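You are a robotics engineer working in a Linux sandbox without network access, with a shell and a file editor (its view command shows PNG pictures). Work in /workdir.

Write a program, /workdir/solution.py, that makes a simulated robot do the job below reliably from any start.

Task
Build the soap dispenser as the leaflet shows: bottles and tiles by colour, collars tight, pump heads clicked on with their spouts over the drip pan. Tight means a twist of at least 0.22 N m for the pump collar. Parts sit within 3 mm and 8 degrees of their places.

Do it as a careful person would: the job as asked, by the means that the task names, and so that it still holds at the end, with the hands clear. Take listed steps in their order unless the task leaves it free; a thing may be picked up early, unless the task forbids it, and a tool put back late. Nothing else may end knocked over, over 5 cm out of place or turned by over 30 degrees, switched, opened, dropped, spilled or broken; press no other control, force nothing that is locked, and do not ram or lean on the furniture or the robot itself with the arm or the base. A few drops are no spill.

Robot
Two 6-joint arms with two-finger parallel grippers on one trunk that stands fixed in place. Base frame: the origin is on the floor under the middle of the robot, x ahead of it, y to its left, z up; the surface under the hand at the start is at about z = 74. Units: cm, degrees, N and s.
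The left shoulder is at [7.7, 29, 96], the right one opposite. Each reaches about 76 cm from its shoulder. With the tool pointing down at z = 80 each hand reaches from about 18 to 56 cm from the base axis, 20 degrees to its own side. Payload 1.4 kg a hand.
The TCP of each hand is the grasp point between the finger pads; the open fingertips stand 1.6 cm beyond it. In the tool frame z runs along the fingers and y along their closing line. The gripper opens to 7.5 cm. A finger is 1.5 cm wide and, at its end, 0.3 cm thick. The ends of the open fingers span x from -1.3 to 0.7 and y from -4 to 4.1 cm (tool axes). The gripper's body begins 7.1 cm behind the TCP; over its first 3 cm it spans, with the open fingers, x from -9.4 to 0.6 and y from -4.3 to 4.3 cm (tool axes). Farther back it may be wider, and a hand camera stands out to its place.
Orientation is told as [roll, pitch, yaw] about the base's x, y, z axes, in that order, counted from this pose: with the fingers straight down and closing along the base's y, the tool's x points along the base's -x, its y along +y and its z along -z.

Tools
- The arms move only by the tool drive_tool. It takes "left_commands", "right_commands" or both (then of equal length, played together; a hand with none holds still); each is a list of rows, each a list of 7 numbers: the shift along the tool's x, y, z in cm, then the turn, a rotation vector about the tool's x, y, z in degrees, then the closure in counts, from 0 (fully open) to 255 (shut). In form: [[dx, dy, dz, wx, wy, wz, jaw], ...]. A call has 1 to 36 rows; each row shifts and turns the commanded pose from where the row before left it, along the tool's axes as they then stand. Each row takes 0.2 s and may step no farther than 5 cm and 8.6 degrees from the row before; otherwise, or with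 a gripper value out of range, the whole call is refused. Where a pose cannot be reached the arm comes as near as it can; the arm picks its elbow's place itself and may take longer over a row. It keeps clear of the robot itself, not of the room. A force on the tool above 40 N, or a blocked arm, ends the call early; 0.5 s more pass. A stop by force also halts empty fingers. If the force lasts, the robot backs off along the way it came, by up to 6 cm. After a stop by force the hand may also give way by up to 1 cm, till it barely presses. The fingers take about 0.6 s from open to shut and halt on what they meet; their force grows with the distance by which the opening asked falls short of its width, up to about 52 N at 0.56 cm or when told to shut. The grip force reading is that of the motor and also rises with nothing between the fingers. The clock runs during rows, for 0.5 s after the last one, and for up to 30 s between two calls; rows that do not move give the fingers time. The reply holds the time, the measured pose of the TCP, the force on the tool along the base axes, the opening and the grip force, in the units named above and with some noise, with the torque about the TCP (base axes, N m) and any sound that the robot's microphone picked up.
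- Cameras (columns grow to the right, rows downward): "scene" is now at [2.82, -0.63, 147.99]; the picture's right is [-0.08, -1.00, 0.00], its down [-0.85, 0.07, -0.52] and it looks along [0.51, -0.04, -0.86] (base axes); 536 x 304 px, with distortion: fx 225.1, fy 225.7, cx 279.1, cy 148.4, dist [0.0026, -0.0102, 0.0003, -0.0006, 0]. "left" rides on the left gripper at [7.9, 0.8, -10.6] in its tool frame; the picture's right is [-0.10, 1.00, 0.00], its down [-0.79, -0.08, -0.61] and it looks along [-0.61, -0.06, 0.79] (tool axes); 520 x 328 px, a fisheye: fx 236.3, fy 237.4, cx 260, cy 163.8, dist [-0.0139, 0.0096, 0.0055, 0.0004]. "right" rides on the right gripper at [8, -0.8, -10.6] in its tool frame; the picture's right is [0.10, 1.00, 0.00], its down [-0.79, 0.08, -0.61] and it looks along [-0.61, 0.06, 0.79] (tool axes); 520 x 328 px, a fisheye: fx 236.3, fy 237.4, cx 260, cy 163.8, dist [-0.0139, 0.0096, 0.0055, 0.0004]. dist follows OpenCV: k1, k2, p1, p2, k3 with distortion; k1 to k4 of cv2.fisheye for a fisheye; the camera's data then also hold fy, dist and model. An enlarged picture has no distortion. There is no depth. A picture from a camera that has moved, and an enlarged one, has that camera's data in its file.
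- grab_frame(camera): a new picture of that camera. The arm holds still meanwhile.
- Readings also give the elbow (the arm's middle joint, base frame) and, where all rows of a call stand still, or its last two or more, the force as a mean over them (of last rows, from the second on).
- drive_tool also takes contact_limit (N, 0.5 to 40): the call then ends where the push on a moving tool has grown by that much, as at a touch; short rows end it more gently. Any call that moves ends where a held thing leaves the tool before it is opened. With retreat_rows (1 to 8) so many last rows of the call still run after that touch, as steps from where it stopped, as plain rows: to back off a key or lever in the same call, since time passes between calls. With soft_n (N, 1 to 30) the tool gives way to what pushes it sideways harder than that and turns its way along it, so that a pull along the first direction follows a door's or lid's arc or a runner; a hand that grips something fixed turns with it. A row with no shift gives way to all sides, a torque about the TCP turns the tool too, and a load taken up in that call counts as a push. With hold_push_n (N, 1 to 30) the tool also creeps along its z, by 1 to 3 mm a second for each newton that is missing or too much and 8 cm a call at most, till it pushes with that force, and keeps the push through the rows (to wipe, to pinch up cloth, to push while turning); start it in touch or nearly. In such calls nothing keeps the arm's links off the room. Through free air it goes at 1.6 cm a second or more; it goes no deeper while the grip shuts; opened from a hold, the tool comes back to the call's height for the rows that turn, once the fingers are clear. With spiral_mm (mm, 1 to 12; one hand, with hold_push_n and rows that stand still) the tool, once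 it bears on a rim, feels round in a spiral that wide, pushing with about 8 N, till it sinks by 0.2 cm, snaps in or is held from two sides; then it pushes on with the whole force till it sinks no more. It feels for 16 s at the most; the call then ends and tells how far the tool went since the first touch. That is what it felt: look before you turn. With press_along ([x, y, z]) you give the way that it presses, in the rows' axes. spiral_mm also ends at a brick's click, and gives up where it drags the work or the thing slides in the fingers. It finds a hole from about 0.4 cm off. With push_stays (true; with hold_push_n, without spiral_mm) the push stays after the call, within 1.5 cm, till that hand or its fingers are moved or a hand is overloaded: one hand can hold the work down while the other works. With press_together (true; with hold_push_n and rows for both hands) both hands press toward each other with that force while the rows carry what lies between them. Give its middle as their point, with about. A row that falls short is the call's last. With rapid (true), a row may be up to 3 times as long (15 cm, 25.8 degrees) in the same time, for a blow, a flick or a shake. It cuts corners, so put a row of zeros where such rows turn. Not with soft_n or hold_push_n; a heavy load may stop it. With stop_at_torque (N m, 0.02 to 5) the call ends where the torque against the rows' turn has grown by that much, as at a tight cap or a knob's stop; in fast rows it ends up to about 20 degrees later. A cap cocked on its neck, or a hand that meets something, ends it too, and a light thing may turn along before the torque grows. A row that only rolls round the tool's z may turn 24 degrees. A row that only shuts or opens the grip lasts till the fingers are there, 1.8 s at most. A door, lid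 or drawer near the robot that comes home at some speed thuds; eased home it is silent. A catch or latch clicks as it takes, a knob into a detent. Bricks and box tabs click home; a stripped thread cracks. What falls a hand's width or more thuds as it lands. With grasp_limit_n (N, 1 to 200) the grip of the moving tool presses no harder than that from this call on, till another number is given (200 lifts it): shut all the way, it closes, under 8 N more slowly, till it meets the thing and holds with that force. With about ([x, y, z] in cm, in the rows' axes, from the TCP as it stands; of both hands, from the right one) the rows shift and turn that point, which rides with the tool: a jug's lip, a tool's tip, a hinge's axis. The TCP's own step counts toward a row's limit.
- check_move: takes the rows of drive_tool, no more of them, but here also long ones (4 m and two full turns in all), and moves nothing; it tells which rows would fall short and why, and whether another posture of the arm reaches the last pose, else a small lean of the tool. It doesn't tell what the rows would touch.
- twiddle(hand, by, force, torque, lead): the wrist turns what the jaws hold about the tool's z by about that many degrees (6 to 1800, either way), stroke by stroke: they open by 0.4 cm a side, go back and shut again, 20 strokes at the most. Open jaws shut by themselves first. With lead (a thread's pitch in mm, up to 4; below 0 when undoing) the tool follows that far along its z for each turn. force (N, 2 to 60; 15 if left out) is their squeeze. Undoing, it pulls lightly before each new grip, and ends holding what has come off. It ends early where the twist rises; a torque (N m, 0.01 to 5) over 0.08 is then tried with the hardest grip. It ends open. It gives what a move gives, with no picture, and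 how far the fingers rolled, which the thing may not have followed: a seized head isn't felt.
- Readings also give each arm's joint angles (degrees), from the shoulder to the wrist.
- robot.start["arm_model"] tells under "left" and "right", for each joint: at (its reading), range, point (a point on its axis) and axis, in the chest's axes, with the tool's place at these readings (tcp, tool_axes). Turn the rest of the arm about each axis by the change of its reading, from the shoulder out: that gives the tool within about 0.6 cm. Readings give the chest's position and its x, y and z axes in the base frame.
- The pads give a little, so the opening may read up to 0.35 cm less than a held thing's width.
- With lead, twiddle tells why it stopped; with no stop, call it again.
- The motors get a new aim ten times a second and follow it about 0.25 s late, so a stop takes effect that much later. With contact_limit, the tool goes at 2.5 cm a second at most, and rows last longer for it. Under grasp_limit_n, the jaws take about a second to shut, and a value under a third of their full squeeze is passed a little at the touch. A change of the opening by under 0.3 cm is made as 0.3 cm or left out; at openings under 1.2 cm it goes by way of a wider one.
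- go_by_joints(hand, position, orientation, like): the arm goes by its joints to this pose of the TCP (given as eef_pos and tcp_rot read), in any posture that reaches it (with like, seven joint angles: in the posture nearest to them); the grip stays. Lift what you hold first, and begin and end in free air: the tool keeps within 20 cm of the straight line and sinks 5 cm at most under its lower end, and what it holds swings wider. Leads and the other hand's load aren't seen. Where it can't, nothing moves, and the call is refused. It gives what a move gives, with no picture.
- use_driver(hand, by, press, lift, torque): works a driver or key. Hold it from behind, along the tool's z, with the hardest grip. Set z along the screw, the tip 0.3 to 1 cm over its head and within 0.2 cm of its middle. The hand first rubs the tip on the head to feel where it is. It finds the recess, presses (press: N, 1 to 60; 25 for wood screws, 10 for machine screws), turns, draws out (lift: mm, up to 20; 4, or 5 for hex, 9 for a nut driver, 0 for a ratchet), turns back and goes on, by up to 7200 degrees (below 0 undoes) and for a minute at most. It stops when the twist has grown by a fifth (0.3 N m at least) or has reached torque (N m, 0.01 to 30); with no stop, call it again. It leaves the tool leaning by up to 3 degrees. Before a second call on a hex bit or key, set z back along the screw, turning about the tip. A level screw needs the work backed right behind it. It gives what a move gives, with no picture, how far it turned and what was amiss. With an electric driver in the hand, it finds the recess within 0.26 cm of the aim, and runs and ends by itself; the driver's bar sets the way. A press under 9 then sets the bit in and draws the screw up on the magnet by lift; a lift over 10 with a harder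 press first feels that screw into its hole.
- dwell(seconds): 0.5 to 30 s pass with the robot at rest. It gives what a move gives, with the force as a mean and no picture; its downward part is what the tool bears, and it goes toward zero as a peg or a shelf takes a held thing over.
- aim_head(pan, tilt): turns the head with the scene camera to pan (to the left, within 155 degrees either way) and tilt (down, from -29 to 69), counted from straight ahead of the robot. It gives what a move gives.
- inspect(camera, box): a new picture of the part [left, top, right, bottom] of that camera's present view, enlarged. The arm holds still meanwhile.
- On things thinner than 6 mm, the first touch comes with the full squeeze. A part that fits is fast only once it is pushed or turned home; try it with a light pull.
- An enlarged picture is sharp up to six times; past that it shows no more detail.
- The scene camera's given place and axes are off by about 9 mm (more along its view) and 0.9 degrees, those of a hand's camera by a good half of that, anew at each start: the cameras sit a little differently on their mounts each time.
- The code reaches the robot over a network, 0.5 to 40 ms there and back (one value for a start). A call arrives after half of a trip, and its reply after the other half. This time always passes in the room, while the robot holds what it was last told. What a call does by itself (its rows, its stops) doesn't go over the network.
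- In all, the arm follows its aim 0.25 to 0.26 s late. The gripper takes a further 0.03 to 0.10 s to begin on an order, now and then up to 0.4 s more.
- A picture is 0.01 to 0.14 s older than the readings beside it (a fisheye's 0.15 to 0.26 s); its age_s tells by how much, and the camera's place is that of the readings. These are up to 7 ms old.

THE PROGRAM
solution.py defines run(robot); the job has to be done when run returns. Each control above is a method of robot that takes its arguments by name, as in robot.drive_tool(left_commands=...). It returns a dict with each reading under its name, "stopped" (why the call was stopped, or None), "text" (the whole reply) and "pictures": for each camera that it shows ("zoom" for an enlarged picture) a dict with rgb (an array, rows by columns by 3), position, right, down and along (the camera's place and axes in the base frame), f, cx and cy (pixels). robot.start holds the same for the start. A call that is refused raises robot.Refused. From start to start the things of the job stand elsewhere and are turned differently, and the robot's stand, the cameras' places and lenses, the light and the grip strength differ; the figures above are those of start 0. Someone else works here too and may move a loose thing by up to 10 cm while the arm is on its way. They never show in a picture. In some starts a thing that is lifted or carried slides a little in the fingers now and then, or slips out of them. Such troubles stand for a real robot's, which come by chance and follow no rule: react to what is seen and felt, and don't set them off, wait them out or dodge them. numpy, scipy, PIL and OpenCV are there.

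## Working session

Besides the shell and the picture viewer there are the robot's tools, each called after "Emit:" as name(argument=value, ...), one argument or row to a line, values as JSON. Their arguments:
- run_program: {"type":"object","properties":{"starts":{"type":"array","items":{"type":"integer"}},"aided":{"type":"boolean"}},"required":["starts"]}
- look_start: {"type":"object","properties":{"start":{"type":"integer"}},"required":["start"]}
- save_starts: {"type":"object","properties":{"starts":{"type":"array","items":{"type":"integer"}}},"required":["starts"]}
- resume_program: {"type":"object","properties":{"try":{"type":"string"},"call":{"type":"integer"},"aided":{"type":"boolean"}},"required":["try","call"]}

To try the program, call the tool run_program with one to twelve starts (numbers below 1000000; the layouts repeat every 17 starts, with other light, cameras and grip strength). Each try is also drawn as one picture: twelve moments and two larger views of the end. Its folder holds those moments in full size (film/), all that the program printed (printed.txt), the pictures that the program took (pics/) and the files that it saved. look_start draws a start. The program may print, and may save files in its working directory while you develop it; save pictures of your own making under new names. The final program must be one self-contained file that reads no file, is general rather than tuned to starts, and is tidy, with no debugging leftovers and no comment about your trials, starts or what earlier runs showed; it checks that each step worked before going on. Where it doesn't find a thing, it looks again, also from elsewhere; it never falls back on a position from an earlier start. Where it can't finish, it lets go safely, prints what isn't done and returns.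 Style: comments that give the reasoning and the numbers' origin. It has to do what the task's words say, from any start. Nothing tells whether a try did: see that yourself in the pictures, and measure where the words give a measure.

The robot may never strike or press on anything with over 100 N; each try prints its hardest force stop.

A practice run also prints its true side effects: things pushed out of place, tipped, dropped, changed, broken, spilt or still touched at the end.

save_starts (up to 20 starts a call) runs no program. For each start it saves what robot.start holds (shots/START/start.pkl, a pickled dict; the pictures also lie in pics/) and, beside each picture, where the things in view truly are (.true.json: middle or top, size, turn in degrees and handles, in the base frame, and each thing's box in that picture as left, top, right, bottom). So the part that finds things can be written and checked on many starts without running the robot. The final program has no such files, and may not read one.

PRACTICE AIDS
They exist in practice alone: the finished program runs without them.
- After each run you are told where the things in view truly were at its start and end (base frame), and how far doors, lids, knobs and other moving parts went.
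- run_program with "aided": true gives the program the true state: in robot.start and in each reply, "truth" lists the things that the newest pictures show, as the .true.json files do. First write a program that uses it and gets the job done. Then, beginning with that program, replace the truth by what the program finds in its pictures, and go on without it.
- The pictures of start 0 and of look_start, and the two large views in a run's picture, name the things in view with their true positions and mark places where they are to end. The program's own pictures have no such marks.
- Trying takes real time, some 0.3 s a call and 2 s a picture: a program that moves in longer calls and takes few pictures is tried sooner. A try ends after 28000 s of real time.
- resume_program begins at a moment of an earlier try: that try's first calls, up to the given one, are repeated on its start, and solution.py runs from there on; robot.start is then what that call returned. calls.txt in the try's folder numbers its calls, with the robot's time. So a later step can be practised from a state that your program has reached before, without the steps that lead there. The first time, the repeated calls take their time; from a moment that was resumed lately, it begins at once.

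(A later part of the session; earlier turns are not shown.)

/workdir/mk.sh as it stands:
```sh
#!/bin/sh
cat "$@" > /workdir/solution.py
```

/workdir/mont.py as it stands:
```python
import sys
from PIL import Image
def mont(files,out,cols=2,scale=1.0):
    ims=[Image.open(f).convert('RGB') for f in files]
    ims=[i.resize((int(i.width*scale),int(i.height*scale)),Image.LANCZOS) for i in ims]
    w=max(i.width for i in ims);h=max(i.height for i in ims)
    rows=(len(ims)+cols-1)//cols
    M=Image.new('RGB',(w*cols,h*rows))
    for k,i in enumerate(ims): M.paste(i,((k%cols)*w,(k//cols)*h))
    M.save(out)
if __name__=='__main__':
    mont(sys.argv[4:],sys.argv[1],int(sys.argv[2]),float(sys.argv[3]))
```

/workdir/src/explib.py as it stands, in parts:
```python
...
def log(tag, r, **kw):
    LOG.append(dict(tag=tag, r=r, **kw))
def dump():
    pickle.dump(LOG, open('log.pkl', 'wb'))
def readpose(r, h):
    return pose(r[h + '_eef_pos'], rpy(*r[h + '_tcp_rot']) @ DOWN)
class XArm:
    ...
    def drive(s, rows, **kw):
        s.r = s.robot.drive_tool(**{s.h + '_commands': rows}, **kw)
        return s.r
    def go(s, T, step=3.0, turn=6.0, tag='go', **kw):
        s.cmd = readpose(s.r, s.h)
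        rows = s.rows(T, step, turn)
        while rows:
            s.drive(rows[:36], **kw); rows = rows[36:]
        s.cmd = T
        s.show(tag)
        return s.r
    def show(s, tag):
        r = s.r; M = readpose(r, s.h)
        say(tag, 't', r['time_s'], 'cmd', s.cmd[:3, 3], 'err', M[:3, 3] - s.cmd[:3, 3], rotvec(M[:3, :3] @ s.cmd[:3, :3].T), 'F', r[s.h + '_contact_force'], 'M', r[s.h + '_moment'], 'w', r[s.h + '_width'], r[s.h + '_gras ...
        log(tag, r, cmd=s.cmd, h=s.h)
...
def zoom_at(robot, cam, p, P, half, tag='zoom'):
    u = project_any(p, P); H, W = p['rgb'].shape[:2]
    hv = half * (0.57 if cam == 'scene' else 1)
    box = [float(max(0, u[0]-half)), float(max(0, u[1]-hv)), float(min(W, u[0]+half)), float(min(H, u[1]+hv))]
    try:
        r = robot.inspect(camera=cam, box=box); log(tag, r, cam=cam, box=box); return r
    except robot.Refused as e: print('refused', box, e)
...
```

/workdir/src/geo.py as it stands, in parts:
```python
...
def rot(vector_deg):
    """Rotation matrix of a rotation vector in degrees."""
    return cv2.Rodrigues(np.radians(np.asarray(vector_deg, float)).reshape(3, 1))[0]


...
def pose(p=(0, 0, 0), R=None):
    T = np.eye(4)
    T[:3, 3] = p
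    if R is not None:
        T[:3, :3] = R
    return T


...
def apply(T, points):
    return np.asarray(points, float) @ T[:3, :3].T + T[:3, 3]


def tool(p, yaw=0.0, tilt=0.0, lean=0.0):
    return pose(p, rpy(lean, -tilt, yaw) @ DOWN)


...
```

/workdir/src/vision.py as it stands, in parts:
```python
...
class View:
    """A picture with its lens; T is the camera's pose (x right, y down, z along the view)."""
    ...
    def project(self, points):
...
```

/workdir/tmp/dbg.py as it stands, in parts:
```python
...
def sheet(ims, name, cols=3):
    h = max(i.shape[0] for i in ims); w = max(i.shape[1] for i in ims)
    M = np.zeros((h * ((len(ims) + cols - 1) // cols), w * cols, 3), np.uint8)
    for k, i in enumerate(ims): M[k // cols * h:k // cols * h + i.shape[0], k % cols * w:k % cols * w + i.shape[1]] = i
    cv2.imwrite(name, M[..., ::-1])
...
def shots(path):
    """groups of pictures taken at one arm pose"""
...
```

```bash
cd /workdir && cat src/model.py src/explib.py tmp/load.py tmp/dbg.py
```

```text
# ----------------------------------------------------------------------------
# The kit's shapes (cm), measured in enlarged pictures from many sides
# ----------------------------------------------------------------------------

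def block(lo, hi, paint, **more):
    return Solid([(x, y, z) for x in (lo[0], hi[0]) for y in (lo[1], hi[1]) for z in (lo[2], hi[2])],
                 paint, **more)


def lathe(profile, paint, at=(0, 0), sides=36, **more):
    """An upright round solid through the given (radius, height) pairs."""
    turns = np.arange(sides) * 2 * np.pi / sides
    return Solid([(at[0] + r * math.cos(t), at[1] + r * math.sin(t), z) for r, z in profile for t in turns],
                 paint, **more)


def rod(a, b, radius, paint):
    """A round bar between two points of the x-z plane."""
    a, b = np.array(a, float), np.array(b, float)
    up = np.cross((b - a) / np.linalg.norm(b - a), [0, 1, 0])
    return Solid([p + radius * (math.cos(t) * up + [0, math.sin(t), 0])
                  for p in (a, b) for t in np.arange(16) * np.pi / 8], paint)


def rounded(lo, hi, radius, paint):
    """A block with rounded edges."""
    q = np.radians([0, 30, 60, 90])
    octant = [(math.cos(a) * math.cos(b), math.sin(a) * math.cos(b), math.sin(b)) for a in q for b in q[:3]]
    middle, half = (np.array(hi) + lo) / 2, (np.array(hi) - lo) / 2
    return Solid([middle + np.array([i, j, k]) * (half - radius + radius * np.array(d))
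                  for d in octant + [(0, 0, 1)] for i in (-1, 1) for j in (-1, 1) for k in (-1, 1)], paint)


def fence(x, y, half_x, half_y, wall, height, lead):
    """Four dark walls on the base round a rectangle, with a lead-in along their inner top edge."""
    top = BASE_TOP + height
    section = [(0, BASE_TOP), (wall, BASE_TOP), (wall, top), (lead, top), (0, top - 2 * lead)]
    walls = []
    for s in (-1, 1):
        walls.append([(x + s * (half_x + d), y + e * (half_y + wall), z) for d, z in section for e in (-1, 1)])
        walls.append([(x + e * (half_x + wall), y + s * (half_y + d), z) for d, z in section for e in (-1, 1)])
    return [Solid(corners, 'dark') for corners in walls]


# The kit's frame: origin on the mat under the middle socket, x to the back, y to the left.
COLOURS = ('green', 'pink', 'orange')
BASE_TOP, PITCH, SLOT_X, PAN_X, POST_Y = 1.5, 6.6, -3.8, -7.1, 10.4
SOCKET_Y = (PITCH, 0.0, -PITCH)
MAT_THICKNESS, MAT_LO, MAT_HI = 0.9, (-24.7, -38.7), (7.7, 38.2)
SHOULDER, BOTTLE_TOP = 8.0, 10.6
RACK_AT, RACK_TOP, RACK_PITCH = (3.0, -26.0), 10.6, 5.5

BASE = [rounded((-9.7, -11.62, 0), (3.35, 11.62, BASE_TOP), 0.33, 'marble'),
        *fence(PAN_X, 0, 1.68, 9.08, 0.3, 0.38, 0.1),
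        *(wall for y in SOCKET_Y for wall in fence(0, y, 2.35, 2.35, 0.4, 1.4, 0.125)),
        *(wall for y in SOCKET_Y for wall in fence(SLOT_X, y, 0.3, 2.25, 0.3, 0.8, 0.1)),
        *(lathe([(0.39, BASE_TOP), (0.39, 10.55), (0.24, 10.7)], 'chrome', (0, y), 20)
          for y in (POST_Y, -POST_Y))]
MAT = [block((*MAT_LO, -MAT_THICKNESS), (*MAT_HI, 0), 'mat', spacing=0.6),
       block((-26, -62, -3), (35, 62, -MAT_THICKNESS), 'table', mute=True, spacing=50)]
RACK = [block((-1.55, -9, RACK_TOP - 0.6), (1.55, 9, RACK_TOP), 'wood'),
        *(block((-1.55, y - 0.39, 0), (1.55, y + 0.39, RACK_TOP - 0.6), 'wood') for y in (8.61, -8.61))]
TILE_STAND = [block((x - 0.2, -1.5, 0), (x + 0.2, 1.5, 0.7), 'wood') for x in (-0.6, 0.6)]

# Each part's frame has its origin under its middle and stands as the part does when built in.
# The insert's origin is under its flange; the head's is under its hub, the spout along -x.
DOT = {c: [lathe([(1.2, 0), (1.2, 0.01)], c)] for c in COLOURS}
TILE = {c: [block((-0.25, -2.2, 0), (0.25, 2.2, 3), c, spacing=0.12)] for c in COLOURS}
BOTTLE = {c: [rounded((-2.29, -2.29, 0), (2.29, 2.29, SHOULDER), 0.45, c),
              lathe([(1.2, SHOULDER), (1.2, BOTTLE_TOP)], c, spacing=0.12)] for c in COLOURS}
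PAN = [block((-1.6, -9, 0), (1.6, 9, 1.5), 'steel')]
YOKE = [block((-2.1, -11.4, 0), (2.1, 11.4, 0.8), 'dark')]
INSERT = [lathe([(0.08, -9.85), (0.21, -9.55), (0.21, -3.75)], 'white', sides=16),
          lathe([(0.21, -3.75), (0.75, -2.8), (0.75, 0)], 'white', spacing=0.12),
          lathe([(1.17, 0), (1.17, 0.2)], 'white'),
          lathe([(0.6, 0.2), (0.6, 1.6)], 'white', spacing=0.1),
          lathe([(0.35, 1.6), (0.35, 2.95), (0.27, 3.05)], 'white', sides=20, spacing=0.1)]
COLLAR = [lathe([(1.645, 0), (1.645, 1.95), (1.62, 2)], 'chrome', sides=64, spacing=0.12),
          lathe([(0.66, 2), (0.66, 2.01)], 'other')]
HEAD = [lathe([(1.15, 0), (1.15, 1.7), (1.0, 1.85)], 'dark', sides=48, spacing=0.12),
        rod((-1, 0, 1.3), (-4.52, 0, 1.3), 0.285, 'dark'),
        rod((-4.52, 0, 1.3), (-5.18, 0, 0.81), 0.285, 'dark')]
import pickle
np.set_printoptions(precision=2, suppress=True, linewidth=200)
LOG = []
def log(tag, r, **kw):
    LOG.append(dict(tag=tag, r=r, **kw))
def dump():
    pickle.dump(LOG, open('log.pkl', 'wb'))
def readpose(r, h):
    return pose(r[h + '_eef_pos'], rpy(*r[h + '_tcp_rot']) @ DOWN)
class XArm:
    def __init__(s, robot, h):
        s.robot, s.h = robot, h
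        s.r = robot.start
        s.cmd = readpose(s.r, h)
        s.jaw = 0
    def rows(s, T, step=3.0, turn=6.0):
        n = max(1, int(math.ceil(max(np.linalg.norm(T[:3, 3] - s.cmd[:3, 3]) / step, np.linalg.norm(rotvec(s.cmd[:3, :3].T @ T[:3, :3])) / turn))))
        A = s.cmd; w = rotvec(A[:3, :3].T @ T[:3, :3]); out = []; P = A
        for i in range(1, n + 1):
            Q = pose(A[:3, 3] + (T[:3, 3] - A[:3, 3]) * i / n, A[:3, :3] @ rot(w * i / n))
            D = inv(P) @ Q
            out.append([*map(float, D[:3, 3]), *map(float, rotvec(D[:3, :3])), s.jaw]); P = Q
        return out
    def drive(s, rows, **kw):
        s.r = s.robot.drive_tool(**{s.h + '_commands': rows}, **kw)
        return s.r
    def go(s, T, step=3.0, turn=6.0, tag='go', **kw):
        s.cmd = readpose(s.r, s.h)
        rows = s.rows(T, step, turn)
        while rows:
            s.drive(rows[:36], **kw); rows = rows[36:]
        s.cmd = T
        s.show(tag)
        return s.r
    def show(s, tag):
        r = s.r; M = readpose(r, s.h)
        say(tag, 't', r['time_s'], 'cmd', s.cmd[:3, 3], 'err', M[:3, 3] - s.cmd[:3, 3], rotvec(M[:3, :3] @ s.cmd[:3, :3].T), 'F', r[s.h + '_contact_force'], 'M', r[s.h + '_moment'], 'w', r[s.h + '_width'], r[s.h + '_grasp_force'], r['stopped'])
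        log(tag, r, cmd=s.cmd, h=s.h)
def truth(r, name):
    return [t for t in r['truth'] if name in t['name']]
def project_pin(p, P):
    d = np.asarray(P, float) - p['position']
    return np.array([p['cx'] + p['f'] * (d @ p['right']) / (d @ p['along']), p['cy'] + p.get('fy', p['f']) * (d @ p['down']) / (d @ p['along'])])

def project_any(p, P):
    d = np.asarray(P, float) - p['position']
    x, y, z = d @ p['right'], d @ p['down'], d @ p['along']
    if p.get('model') == 'fisheye':
        r = math.hypot(x, y); t = math.atan2(r, z)
        return np.array([p['cx'] + p['f'] * t * x / r, p['cy'] + p['fy'] * t * y / r])
    return project_pin(p, P)
def zoom_at(robot, cam, p, P, half, tag='zoom'):
    u = project_any(p, P); H, W = p['rgb'].shape[:2]
    hv = half * (0.57 if cam == 'scene' else 1)
    box = [float(max(0, u[0]-half)), float(max(0, u[1]-hv)), float(min(W, u[0]+half)), float(min(H, u[1]+hv))]
    try:
        r = robot.inspect(camera=cam, box=box); log(tag, r, cam=cam, box=box); return r
    except robot.Refused as e: print('refused', box, e)
def say(*a):
    print(*a, file=open('say.txt', 'a'))
import os; os.environ['OMP_NUM_THREADS']='1'
for f in ('src/geo.py','src/vision.py','src/model.py','tmp/dbg.py','tmp/ba.py'): exec(open(f).read())
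def fingers0(w=7.5):
    return [Solid([(x,s*(w/2+y),z) for x,y,z in [(0.9,-0.2,1.9),(-0.9,-0.2,1.9),(0.9,0.6,1.9),(-0.9,0.6,1.9),(1,-0.2,-7),(-8,-0.2,-7),(1,3.3,-7),(-8,3.3,-7)]],'dark',mute=True) for s in(-1,1)]+[block((-9,-5,-10),(0.8,5,-6.8),'dark',mute=True)]
def truth_scene(truth):
    Y=[t for t in truth if 'yoke' in t['name']][0]['centre']
    K=pose((Y[0]+14.5,Y[1],74.9))
    B=[(BASE,K),(MAT,K),(RACK,K@pose((*RACK_AT,0)))]+[(DOT[c],K@pose((0,y,BASE_TOP))) for c,y in zip(COLOURS,SOCKET_Y)]
    for t in truth:
        n=t['name'];c=n.split()[0];x,y,z=t['centre'];R=rot([0,0,t['yaw']+90]); T=pose((x,y,t['foot_top_z'][0]),R)
        if t['tilt']>3: continue
        if 'bottle' in n: B.append((BOTTLE[c],T))
        elif 'tile' in n: B+= [(TILE[c],T),(TILE_STAND,T)]
        elif 'yoke' in n: B.append((YOKE,pose((x,y,75.7),R)))
        elif 'pan' in n: B.append((PAN,T))
        elif 'insert' in n: B.append((INSERT,pose((x,y,74.9+RACK_TOP))))
        elif 'collar' in n: B.append((COLLAR,T))
        elif 'head' in n: B.append((HEAD,T@pose((2.1,0,0))))
    return K,B
import pickle, sys
np.set_printoptions(precision=2, suppress=True, linewidth=200)
def draw(fit, k=0, scale=1, pad=None):
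    v, e = fit.seen[k]
    n0 = sum(len(x['uv']) for _, x in fit.seen[:k])
    im = cv2.resize(v.rgb, None, fx=scale, fy=scale, interpolation=cv2.INTER_CUBIC)
    for i, u in enumerate(e['uv']):
        c = (0, 255, 0) if fit.found[n0 + i] else (255, 0, 0)
        cv2.circle(im, tuple(np.rint(((u + 0.5) * scale - 0.5) * 16).astype(int)), 14, c, -1, cv2.LINE_AA, 4)
    return im
def sheet(ims, name, cols=3):
    h = max(i.shape[0] for i in ims); w = max(i.shape[1] for i in ims)
    M = np.zeros((h * ((len(ims) + cols - 1) // cols), w * cols, 3), np.uint8)
    for k, i in enumerate(ims): M[k // cols * h:k // cols * h + i.shape[0], k % cols * w:k % cols * w + i.shape[1]] = i
    cv2.imwrite(name, M[..., ::-1])
def readpose(r, h):
    return pose(r[h + '_eef_pos'], rpy(*r[h + '_tcp_rot']) @ DOWN)
def shots(path):
    """groups of pictures taken at one arm pose"""
    out = []; last = None
    for l in pickle.load(open(path, 'rb')):
        r = l['r']
        if 'left_eef_pos' in r: last = r
        if l['tag'] == 'start': start = r; continue
        for c, p in r.get('pictures', {}).items():
            if c != 'zoom' or not out or np.linalg.norm(p['position'] - out[-1]['pics'][-1]['position']) > 0.5:
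                out.append(dict(cam=c if c != 'zoom' else l.get('cam'), r=last, pics=[], start=start))
            out[-1]['pics'].append(p)
    return out
```

```bash
cd /workdir && cat tmp/ba.py tmp/t7.py tmp/t9.py tmp/e3.py tmp/t6.py tmp/t5.py
```

```text
import time
def adjust(G, free, build, groups, iters=6, reach=6, prior_sd=0.3, verbose=True, wid=None):
    """groups: dict(views, D (world correction applied to bodies), others(fn of group), pivot). build(G)->bodies"""
    for it in range(iters):
        B = build(G)
        dB = []
        for k in free:
            g = dict(G); g[k] += 1e-3
            dB.append(build(g, corners_only=True))
        nf = len(free); n = nf + 6 * len(groups)
        H = np.zeros((n, n)); b = np.zeros(n); tot = 0; sq = 0; cnt = 0
        R = max(4, int(reach * (1 - it / iters)) + 2)
        for gi, g in enumerate(groups):
            moved = [(s, g['D'] @ T) for s, T in B]
            for v in g['views']:
                e = outline(v, moved, g['others'], gap=4)
                if len(e['uv']) < 5: continue
                J = np.zeros((len(e['uv']), n))
                J[:, nf + 6 * gi:nf + 6 * gi + 6] = sensitivity(v, e, g['pivot'])
                keys = e['body'] * 1000 + e['source'][:, 0]
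                for key in np.unique(keys):
                    sel = np.nonzero(keys == key)[0]; bi, si = divmod(key, 1000)
                    s = B[bi][0][si]; idx = e['source'][sel, 1]
                    for k in range(nf):
                        c2, T2 = dB[k][bi][0][si], dB[k][bi][1]
                        if np.array_equal(c2, s.corners) and np.array_equal(T2, B[bi][1]): continue
                        a, c = c2[s.ends[0][idx]], c2[s.ends[1][idx]]
                        P = apply(g['D'] @ T2, a + s.share[idx, None] * (c - a))
                        J[sel, k] = ((v.project(P) - e['uv'][sel]) * e['across'][sel]).sum(1) / 1e-3
                marks, off = edge_marks(v, e, R)
                w_ = (wid or max(0.8, R / 3.5))
                lik = marks / (1 + (off / (1.5 * w_)) ** 2) ** 2
                p = lik.argmax(1); r = off[np.arange(len(p)), p]; w = lik[np.arange(len(p)), p]
                H += (J.T * w) @ J; b += (J.T * w) @ r; tot += w.sum(); sq += (w * r * r).sum(); cnt += len(w)
        lam = np.r_[np.full(nf, 1 / prior_sd ** 2), np.tile([1, 1, 1, .1, .1, .1], len(groups))]
        C = np.linalg.inv(H + np.diag(lam)); d = C @ b
        for k, x in zip(free, d): G[k] += float(x)
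        for gi, g in enumerate(groups): g['D'] = nudge(d[nf + 6 * gi:nf + 6 * gi + 6], g['pivot']) @ g['D']
        if verbose: print(it, 'w', round(tot / cnt, 3), 'rms', round(math.sqrt(sq / tot), 3), 'step', np.abs(d[:nf]).max().round(3) if nf else '')
    if verbose: print(' '.join(f'{k}={G[k]:.3f}({3*math.sqrt(C[i,i]):.2f})' for i, k in enumerate(free)))
    return G
class CornersOnly:
    def __enter__(s):
        global Solid; s.S = Solid; Solid = lambda c, *a, **k: np.asarray(c, float)
    def __exit__(s, *a):
        global Solid; Solid = s.S
def wrap(f):
    def build(g, corners_only=False):
        if corners_only:
            with CornersOnly(): return f(g)
        return f(g)
    return build
def overlay(v, bodies, others, scale=1):
    e = outline(v, bodies, others, gap=4)
    im = cv2.resize(v.rgb, None, fx=scale, fy=scale, interpolation=cv2.INTER_CUBIC)
    if len(e['uv']):
        m, o = edge_marks(v, e, 4); found = (m * (np.abs(o) < 1.2)).max(1) > 0.2
        for u, f in zip(e['uv'], found):
            cv2.circle(im, tuple(np.rint(((u + 0.5) * scale - 0.5) * 16).astype(int)), 12, (0, 255, 0) if f else (255, 0, 0), -1, cv2.LINE_AA, 4)
    return im
exec(open('tmp/load.py').read())
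from scipy.optimize import least_squares
def levers(ch,q):
    F,P,A=ch.frames(q); c=apply(F,[-4.4,0,-12])
    return np.array([np.cross(A[j],(c if j>=3 else P[3]*0.5+c*0.5)-P[j])[2] for j in range(6)])/np.array([30,30,25,10,10,5])
for st in (5,6,9):
  start,rows=pickle.load(open(f'tmp/cal{st}.pkl','rb'))
  for h in('left','right'):
    ch=Chain(start['arm_model'][h],pose(start['chest position'],np.array(start['chest axes']).T))
    R=[r for r in rows if r['h']==h and r['support']>0.75]
    A=[];b=[]
    for r in R:
        Tt=r['Ct']@inv(r['C'])@r['T']; q,_=ch.ik(r['T'],r['q']); F,P,Ax=ch.frames(q)
        J=np.vstack([np.radians(np.cross(Ax,F[:3,3]-P)).T,Ax.T]); Rm=F[:3,:3]
        X=np.zeros((6,6));X[:3,:3]=Rm;X[3:,3:]=Rm
        e=np.r_[Tt[:3,3]-r['T'][:3,3],rotvec(Tt[:3,:3]@r['T'][:3,:3].T)]
        s=np.clip((r['q']-r['qprev'])/0.7,-1,1)
        A.append(dict(off=J,mount=X,grav=J*levers(ch,q),play=J*s,world=np.eye(6)));b.append(e)
    b=np.array(b); W=np.array([1,1,1,.3,.3,.3])
    print(st,h,'raw',b.mean(0),b.std(0))
    for keys in (['mount'],['mount','off'],['mount','off','play'],['mount','off','play','grav'],['mount','off','play','grav','world']):
        M=np.array([np.hstack([a[k] for k in keys]) for a in A]); n=M.shape[2]
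        Mw=(M*W[:,None]).reshape(-1,n); bw=(b*W).ravel()
        x=np.linalg.solve(Mw.T@Mw+0.001*np.eye(n),Mw.T@bw); res=b-M@x
        print('   ',keys[-1],'res',res.std(0), *([ '\n        '+'\n        '.join(k+str(x[6*i:6*i+6]) for i,k in enumerate(keys))] if len(keys)==4 else []))
exec(open('tmp/load.py').read())
L=pickle.load(open('runs/005_start5/log.pkl','rb'))
ims=[]
for l in L:
    if l['tag']=='jaw': last=l['r']
    if l['tag']=='fing' and l['cam']=='left':
        v=View(l['r']['pictures']['zoom']); T=readpose(last,'left'); w=last['left_width']; im=v.rgb.copy()
        im=(255*(im/255.)**0.6).astype(np.uint8)
        for s in(-1,1):
            for x,z in((0,0),(0,1.6),(0.7,1.6),(-1.3,1.6),(0.7,0),(0.7,-3),(-1.3,0)):
                u=v.project(apply(T,[x,s*w/2,z])); cv2.circle(im,(int(u[0]),int(u[1])),2,(255,0,0) if x==0 else (0,255,0),-1)
        ims.append(im)
S=[s for s in shots('runs/004_start10/log.pkl') if s['cam']=='scene'][-1]
v=View(S['pics'][-1]); T=readpose(S['r'],'left'); K=pose((39.5,-10,74.9)); D=nudge(np.array([0.66,0.66,-0.07,0.09,0.43,0.75]),K)
im=v.rgb.copy()
for x,z in((0,0),(0,1.6),(0.7,1.6),(-1.3,1.6),(0.7,0),(0.7,-7),(-9,-7),(7.9,-10.6)):
    u=v.project(apply(D@T,[x,0,z])); cv2.circle(im,(int(u[0]),int(u[1])),2,(255,0,0) if x==0 else (0,255,0),-1)
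sheet([ims[0],ims[2],ims[4],cv2.resize(im[:,200:460],None,fx=1.7,fy=1.7)],'tmp/a.png',4)
def run(robot):
    s = robot.start
    log('start', s)
    L, R = XArm(robot, 'left'), XArm(robot, 'right')
    chest = pose(s['chest position'], np.array(s['chest axes']).T)
    Y = np.array(truth(robot.start, 'yoke')[0]['centre'])
    rng = np.random.default_rng(int(Y[0] + Y[1] + s['left_eef_pos'][0]))
    L.go(tool((30, 45, 100), 0, 0)); R.go(tool((28, -48, 100), 0, 0))
    for A, sg in ((L, 1), (R, -1)):
        ch = Chain(s['arm_model'][A.h], chest)
        A.go(tool((38, sg * 20, 100), 0, 20))
        n = 0
        while n < 24:
            p = Y + [rng.uniform(0, 15), sg * rng.uniform(-8, 14), rng.uniform(15, 20)]
            T = tool(p, -sg * rng.uniform(-25, 80), rng.uniform(0, 40), rng.uniform(-8, 8))
            q, m = ch.ik(T, ch.at, 80)
            if m > 0.05 or q[2] < 20 or q[2] > 135 or (q - ch.range[:, 0]).min() < 4 or (ch.range[:, 1] - q).min() < 4: continue
            if apply(T, [7.9, 0, -10.6])[2] < 92: continue
            A.go(T); n += 1
            log('hand', robot.grab_frame(camera=A.h), cam=A.h)
            if n % 4 == 0:   # same pose from the other side: play in the joints
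                d = rng.normal(size=3); d /= np.linalg.norm(d)
                for k in (1, -1):
                    A.go(tool(p + k * d * 1.5) @ pose(R=DOWN @ rot(k * 4 * d[::-1]) @ T[:3, :3])); A.go(T)
                    log('hand', robot.grab_frame(camera=A.h), cam=A.h)
        A.go(tool((40, sg * 20, 98), 0, 20))
        for jaw in (0, 80, 160, 220, 255):
            A.jaw = jaw; A.drive([[0,0,0,0,0,0,jaw]]*2); A.show('jaw')
            log('fing', robot.inspect(camera=A.h, box=[180,100,340,260]), cam=A.h)
        A.jaw = 0
        A.go(tool((30, sg * 46, 100), 0, 0))
    dump()
exec(open('tmp/load.py').read())
start,rows=pickle.load(open('tmp/cal5.pkl','rb'))
ch=Chain(start['arm_model']['left'],pose(start['chest position'],np.array(start['chest axes']).T))
for r in rows[:20]:
    Tt=r['Ct']@inv(r['C'])@r['T']
    q,_=ch.ik(r['T'],r['q']); qt,_=ch.ik(Tt,q)
    print(r['q'],'read-model',(q-r['q']).round(1),'dq',(qt-q).round(1),'dp',(Tt-r['T'])[:3,3], np.sign(r['q']-r['qprev']).astype(int))
exec(open('tmp/load.py').read())
F=fingers0(); out={}
for st in sys.argv[1:]:
    L=pickle.load(open(f'runs/005_start{st}/log.pkl','rb')); start=L[0]['r']
    K,B=truth_scene(start['truth']); rows=[]; prev=None; last=None
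    for l in L:
        if l['tag']=='go': prev=last; last=l['r']
        if l['tag']=='hand':
            h=l['cam']; v=View(l['r']['pictures'][h]); T=readpose(last,h)
            fit=Fit([v],B,[(F,T)],T,spread([.6,.6,.6,3,3,3]))
            rows.append(dict(h=h,q=np.array(last[h+'_joint angles'])[[0,1,3,4,5,6]],qprev=np.array(prev[h+'_joint angles'])[[0,1,3,4,5,6]],T=T,C=v.T,Ct=inv(fit.motion)@v.T,cov=fit.cov,support=fit.support,count=fit.count,F=last[h+'_contact_force']))
    print(st,[round(r['support'],2) for r in rows][::3], np.sqrt(np.diag(rows[5]['cov'])))
    pickle.dump((start,rows),open(f'tmp/cal{st}.pkl','wb'))
```

View /workdir/tmp/a.png

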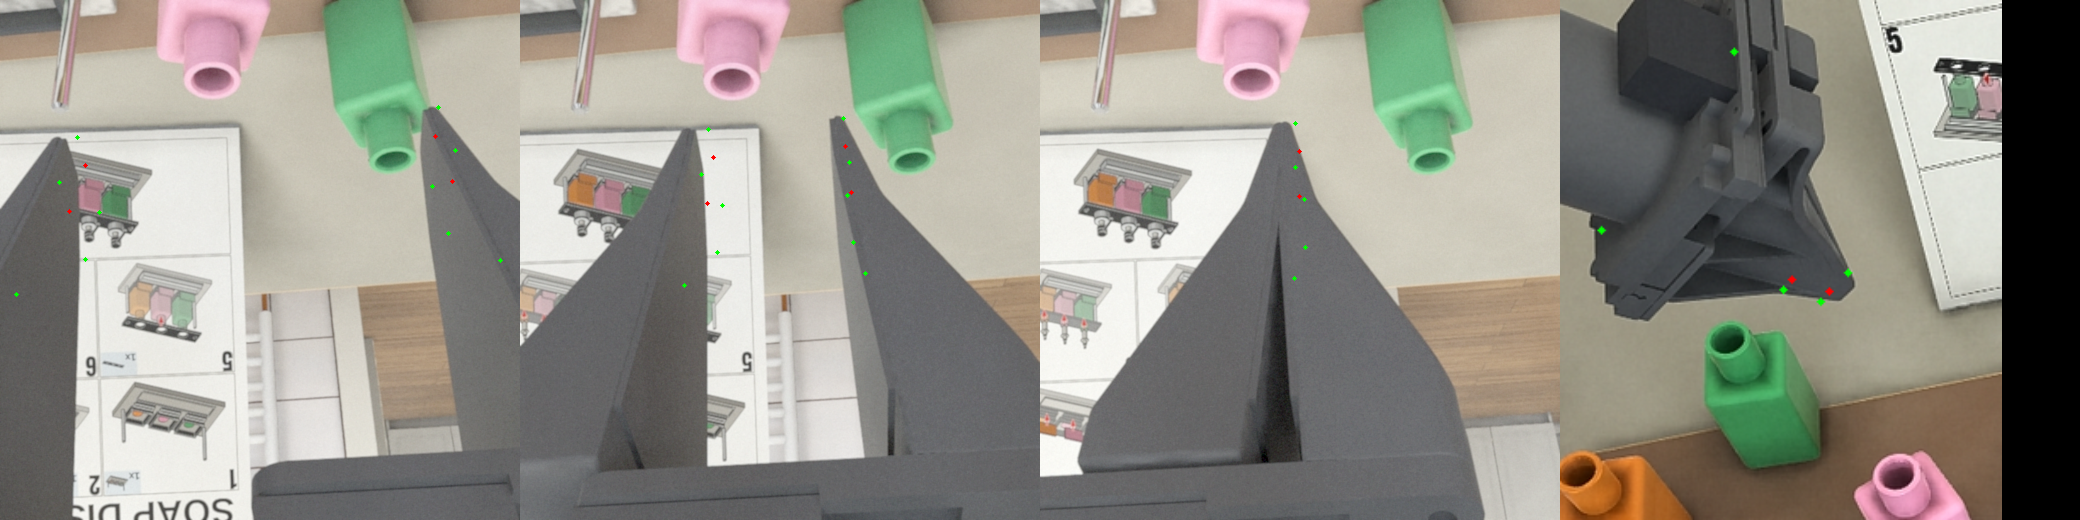

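View /workdir/start0/pics/000_scene.png

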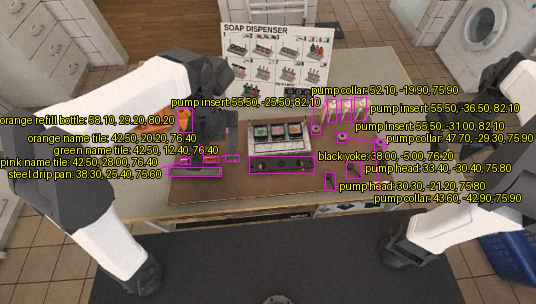

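```bash
cd /workdir && cat tmp/e2.py | tail -25; ls runs/004_start10/pics | tail -30
```

```text
    look(R, tool((24, -39, 81), 0, 30), ((21.5,-39.3,76), 60))
    look(R, tool((27, -27, 80), 0, 35), ((30.7,-27.2,76), 50))
    R.go(tool((30, -25, 95), 0, 20))
    look(R, tool((40, -16, 90), 30, 10), (B + [2,-6,0], 60), (B, 100))
    look(R, tool((42, -12, 92), 75, 0), (B + [2,-6,0], 60), (B, 100))
    R.go(tool((30, -12, 95), 70, 30))
    look(R, tool((35, -17, 82), 75, 35), (B + [0,-6,0], 60), (B + [2,-10,7], 40))
    R.go(tool((30, -25, 97), 60, 30))
    R.go(tool((28, -48, 100), 0, 0))
    L.go(tool((30, 15, 95), 0, 30))
    look(L, tool((29, 15, 81), 0, 35), ((32.5,15.2,76), 50), ((38.3,8.3,81), 70))
    look(L, tool((36, 15, 91), 0, 0), ((32.5,15.2,76), 40), ((38.3,8.3,83), 60))
    look(L, tool((26, 20, 84), -60, 20), ((23,20,76), 100), ((32.5,15.2,76), 50))
    L.go(tool((30, 10, 97), 0, 20))
    look(L, tool((40, -4, 92), -20, 10), (B + [0,6,0], 60), (B, 100))
    # the grippers, seen from the head and from each other
    L.go(tool((36, 8, 105), -90, 45)); R.go(tool((42, -14, 108), 45, 50))
    for jaw in (0, 255):
        L.jaw = jaw; L.drive([[0,0,0,0,0,0,jaw]]*3); L.show('jaw')
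        sc = robot.grab_frame(camera='scene'); log('scene', sc)
        zoom_at(robot, 'scene', sc['pictures']['scene'], (36, 12, 108), 80)
        r = robot.grab_frame(camera='right'); log('hand', r, cam='right')
        zoom_at(robot, 'right', r['pictures']['right'], (36, 12, 108), 90)
        log('zoom', robot.inspect(camera='left', box=[160,90,360,290]), cam='left')
    dump()
066_zoom.json
066_zoom.png
067_zoom.json
067_zoom.png
071_left.json
071_left.png
072_zoom.json
072_zoom.png
073_zoom.json
073_zoom.png
078_scene.json
078_scene.png
079_zoom.json
079_zoom.png
080_right.json
080_right.png
081_zoom.json
081_zoom.png
082_zoom.json
082_zoom.png
084_scene.json
084_scene.png
085_zoom.json
085_zoom.png
086_right.json
086_right.png
087_zoom.json
087_zoom.png
088_zoom.json
088_zoom.png
```

```bash
cd /workdir && cat > tmp/e5.py <<'EOF'
def run(robot):
    s = robot.start
    log('start', s)
    L, R = XArm(robot, 'left'), XArm(robot, 'right')
    R.go(tool((28, -48, 100), 0, 0))
    L.go(tool((32, 10, 110), -45, 45))
    eye = np.array([2.8, 0, 148]); p = np.array([30., -3, 117])
    d = (p - eye); d[1] = 0; d /= np.linalg.norm(d)
    z = np.array([0, -1., 0])
    for roll in (0, 45, 90, -45, -90):
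        x = rot(z * roll) @ d
        T = pose(p, np.c_[x, np.cross(z, x), z])
        for jaw in (0, 255):
            L.jaw = jaw
            try:
                L.go(T); L.drive([[0,0,0,0,0,0,jaw]]*3); L.show('jaw')
            except robot.Refused as e:
                print(e); continue
            sc = robot.grab_frame(camera='scene'); log('scene', sc)
            zoom_at(robot, 'scene', sc['pictures']['scene'], apply(T, [-2, 0, -6]), 85)
            zoom_at(robot, 'scene', sc['pictures']['scene'], apply(T, [0, 0, -1]), 50)
    dump()
EOF
./mk.sh src/geo.py src/explib.py tmp/e5.py
```

```text
(no output)
```

Emit:
run_program(
  starts=[6],
  aided=true,
)

```text
start 6: the program ran to its end; ended at 37 s after 52 calls; force stops 0; side effects: none; picture: runs/007_start6/film.png
truly, at the start (base frame, cm): green refill bottle middle [59.6, 25.9, 80.2], turned -124.0 degrees; green name tile middle [42.5, 17.4, 76.4], turned -90.0 degrees; pump insert middle [55.5, -20.5, 82.1], turned -90.0 degrees; pink refill bottle middle [59.5, 16.2, 80.2], turned 23.0 degrees; pink name tile middle [42.5, 33.0, 76.4], turned -90.0 degrees; pump insert middle [55.5, -26.0, 82.1], turned -90.0 degrees; orange refill bottle middle [48.8, 32.0, 80.2], turned -35.0 degrees; orange name tile middle [42.5, 25.2, 76.4], turned -90.0 degrees; pump insert middle [55.5, -31.5, 82.1], turned -90.0 degrees; black yoke middle [38.0, 0.0, 76.2], turned -90.0 degrees; steel drip pan middle [34.0, 25.0, 75.6], turned -90.0 degrees; pump collar middle [43.8, -21.7, 75.9], turned 101.0 degrees; pump head middle [34.0, -20.8, 75.8], turned -99.0 degrees; pump collar middle [46.6, -27.4, 75.9], turned -100.0 degrees; pump head middle [28.3, -26.9, 75.8], turned -70.0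 degrees; pump collar middle [41.1, -33.5, 75.9], turned -42.0 degrees
truly, at the end (base frame, cm): green refill bottle middle [59.6, 25.9, 80.2], turned -124.0 degrees; green name tile middle [42.5, 17.4, 76.4], turned -90.0 degrees; pump insert middle [55.5, -20.5, 82.1], turned -90.0 degrees; pink refill bottle middle [59.5, 16.2, 80.2], turned 23.0 degrees; pink name tile middle [42.5, 33.0, 76.4], turned -90.0 degrees; pump insert middle [55.5, -26.0, 82.1], turned -90.0 degrees; orange refill bottle middle [48.8, 32.0, 80.2], turned -35.0 degrees; orange name tile middle [42.5, 25.2, 76.4], turned -90.0 degrees; pump insert middle [55.5, -31.5, 82.1], turned -90.0 degrees; black yoke middle [38.0, 0.0, 76.2], turned -90.0 degrees; steel drip pan middle [34.0, 25.0, 75.6], turned -90.0 degrees; pump collar middle [43.8, -21.7, 75.9], turned 101.0 degrees; pump head middle [34.0, -20.8, 75.8], turned -99.0 degrees; pump collar middle [46.6, -27.4, 75.9], turned -100.0 degrees; pump head middle [28.3, -26.9, 75.8], turned -70.0 degrees; pump collar middle [41.1, -33.5, 75.9], turned -42.0 degrees
```

```bash
cd /workdir && cut -c1-150 runs/007_start6/say.txt | grep jaw; ls runs/007_start6/pics/*zoom.png | awk 'NR%2==1' | xargs python3 mont.py tmp/a.png 4 0.9
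```

```text
jaw t 10.1 cmd [ 30.  -3. 117.] err [0.05 0.1  0.  ] [0.2  0.27 0.17] F [-1.8, 1.4, -1.4] M [0.01, 0.03, -0.01] w 7.49 0.0 None
jaw t 12.5 cmd [ 30.  -3. 117.] err [ 0.02 -0.06  0.1 ] [-0.13 -0.24 -0.25] F [-0.2, 0.9, 0.3] M [0.01, 0.0, 0.03] w 0.0 44.3 None
jaw t 15.9 cmd [ 30.  -3. 117.] err [-0.04  0.05 -0.01] [-0.1   0.26  0.01] F [-0.7, 1.1, -0.7] M [0.01, 0.01, 0.02] w 7.49 0.0 None
jaw t 17.8 cmd [ 30.  -3. 117.] err [ 0.04  0.01 -0.01] [ 0.   -0.14  0.  ] F [-0.1, -0.3, -1.1] M [-0.04, -0.01, 0.0] w 0.0 41.5 None
jaw t 21.0 cmd [ 30.  -3. 117.] err [ 0.05 -0.03 -0.02] [-1.07 12.16  0.1 ] F [-0.3, -0.8, 1.0] M [0.03, 0.05, 0.0] w 7.49 0.0 None
jaw t 22.9 cmd [ 30.  -3. 117.] err [0.06 0.02 0.06] [-2.06 10.84 -0.21] F [2.4, -1.0, 0.4] M [0.0, -0.01, 0.01] w 0.0 41.5 None
jaw t 28.8 cmd [ 30.  -3. 117.] err [ 0.09  0.04 -0.01] [-0.25 -0.24  0.01] F [-2.2, 1.3, -1.2] M [0.01, -0.03, 0.02] w 7.46 0.1 None
jaw t 31.3 cmd [ 30.  -3. 117.] err [-0.01 -0.02 -0.02] [-0.03  0.26 -0.1 ] F [1.8, -0.8, 1.1] M [0.0, 0.02, 0.01] w 0.0 40.7 None
jaw t 34.7 cmd [ 30.  -3. 117.] err [-0.02 -0.07  0.05] [ 0.15 -0.14 -0.07] F [-1.7, 0.4, 1.0] M [0.0, 0.0, 0.03] w 7.49 0.0 None
jaw t 37.1 cmd [ 30.  -3. 117.] err [ 0.04  0.   -0.08] [ 0.15  0.06 -0.07] F [0.4, 0.5, -0.9] M [-0.02, -0.01, 0.02] w 0.0 44.4 None
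```

View /workdir/tmp/a.png

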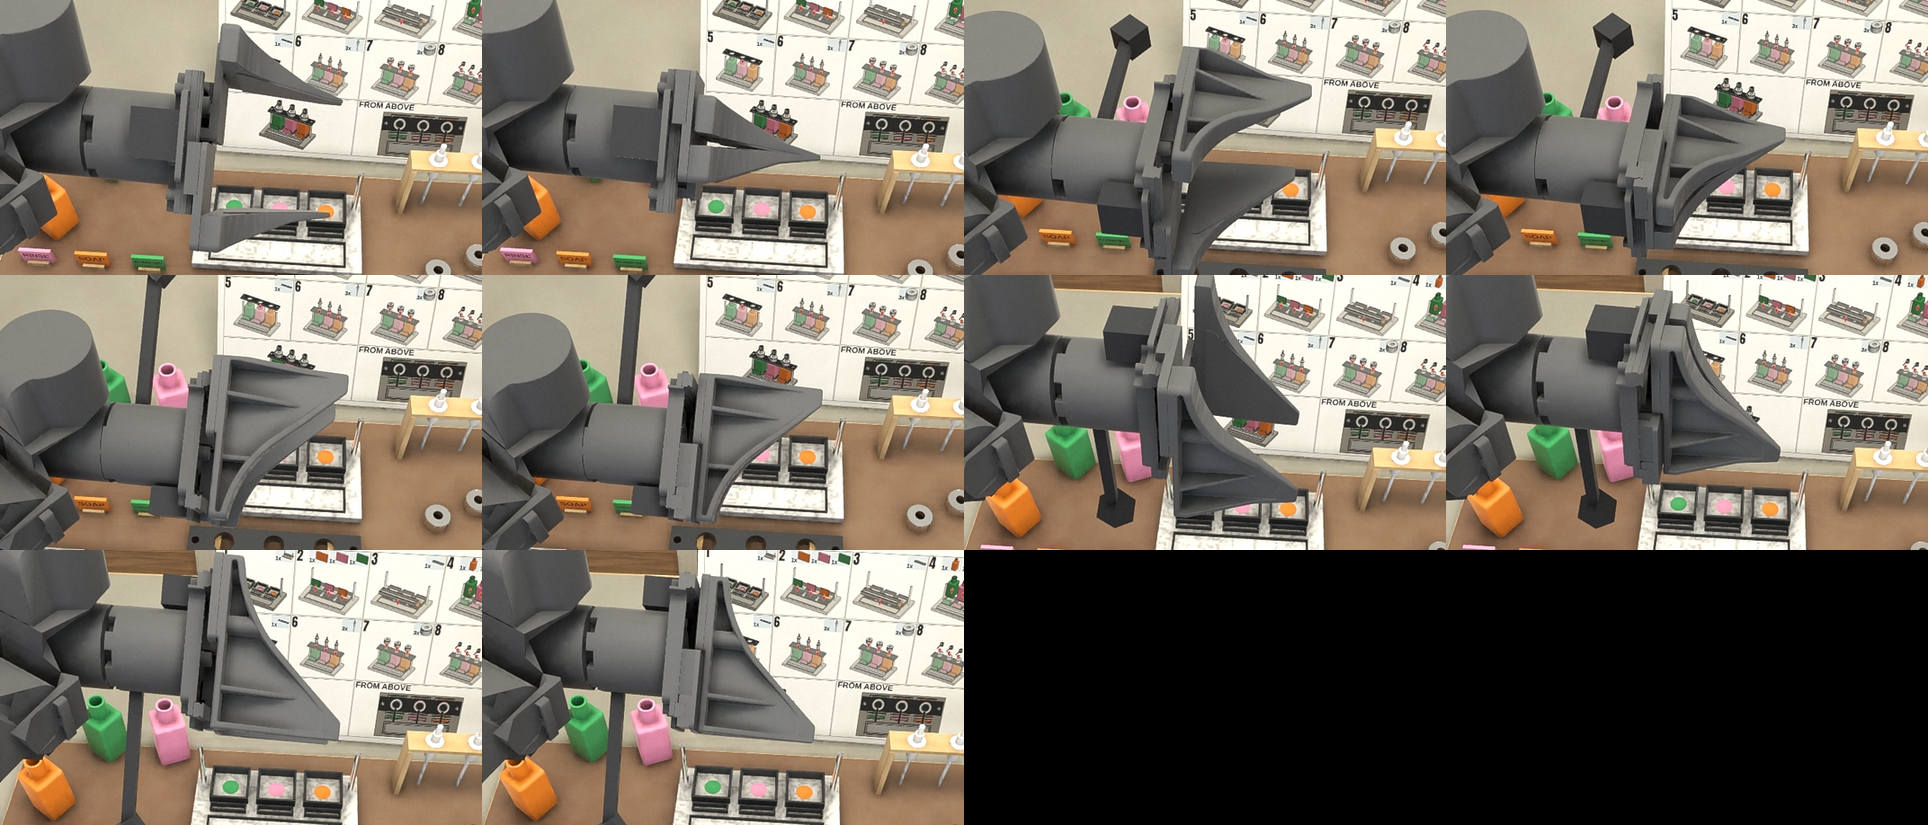

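```bash
cd /workdir && cat > tmp/t10.py <<'EOF'
exec(open('tmp/load.py').read())
S=[s for s in shots('runs/007_start6/log.pkl') if s['cam']=='scene']
def rect(s,k,axes,lo,hi,third,scale):
    v=View(s['pics'][k]); T=readpose(s['r'],'left')
    a=np.arange(lo[0],hi[0],1/scale); b=np.arange(lo[1],hi[1],1/scale)
    A,B=np.meshgrid(a,b); P=np.full(A.shape+(3,),float(third)); P[...,axes[0]]=A; P[...,axes[1]]=B
    im=cv2.remap(v.rgb,v.project(apply(T,P)).astype(np.float32),None,cv2.INTER_CUBIC)
    for x in range(math.ceil(lo[0]),int(hi[0])+1):
        for y in range(math.ceil(lo[1]),int(hi[1])+1):
            u=(int((x-lo[0])*scale),int((y-lo[1])*scale)); cv2.circle(im,u,1,(255,0,0) if x and y else (0,0,255),-1)
            if y==math.ceil(lo[1])+1 and x%2==0: cv2.putText(im,str(x),u,0,0.4,(255,255,0))
            if x==math.ceil(lo[0])+1 and y%2==0: cv2.putText(im,str(y),u,0,0.4,(255,255,0))
    return im
sheet([rect(S[9],1,(2,0),(-20,-12),(4,5),0,36),rect(S[0],1,(2,1),(-20,-9),(4,8),0,36),rect(S[9],2,(2,0),(-8,-5),(4,3),0,72),rect(S[1],2,(2,1),(-8,-4),(4,4),0,72)],'tmp/a.png',2)
EOF
python3 tmp/t10.py
```

```text
(no output)
```

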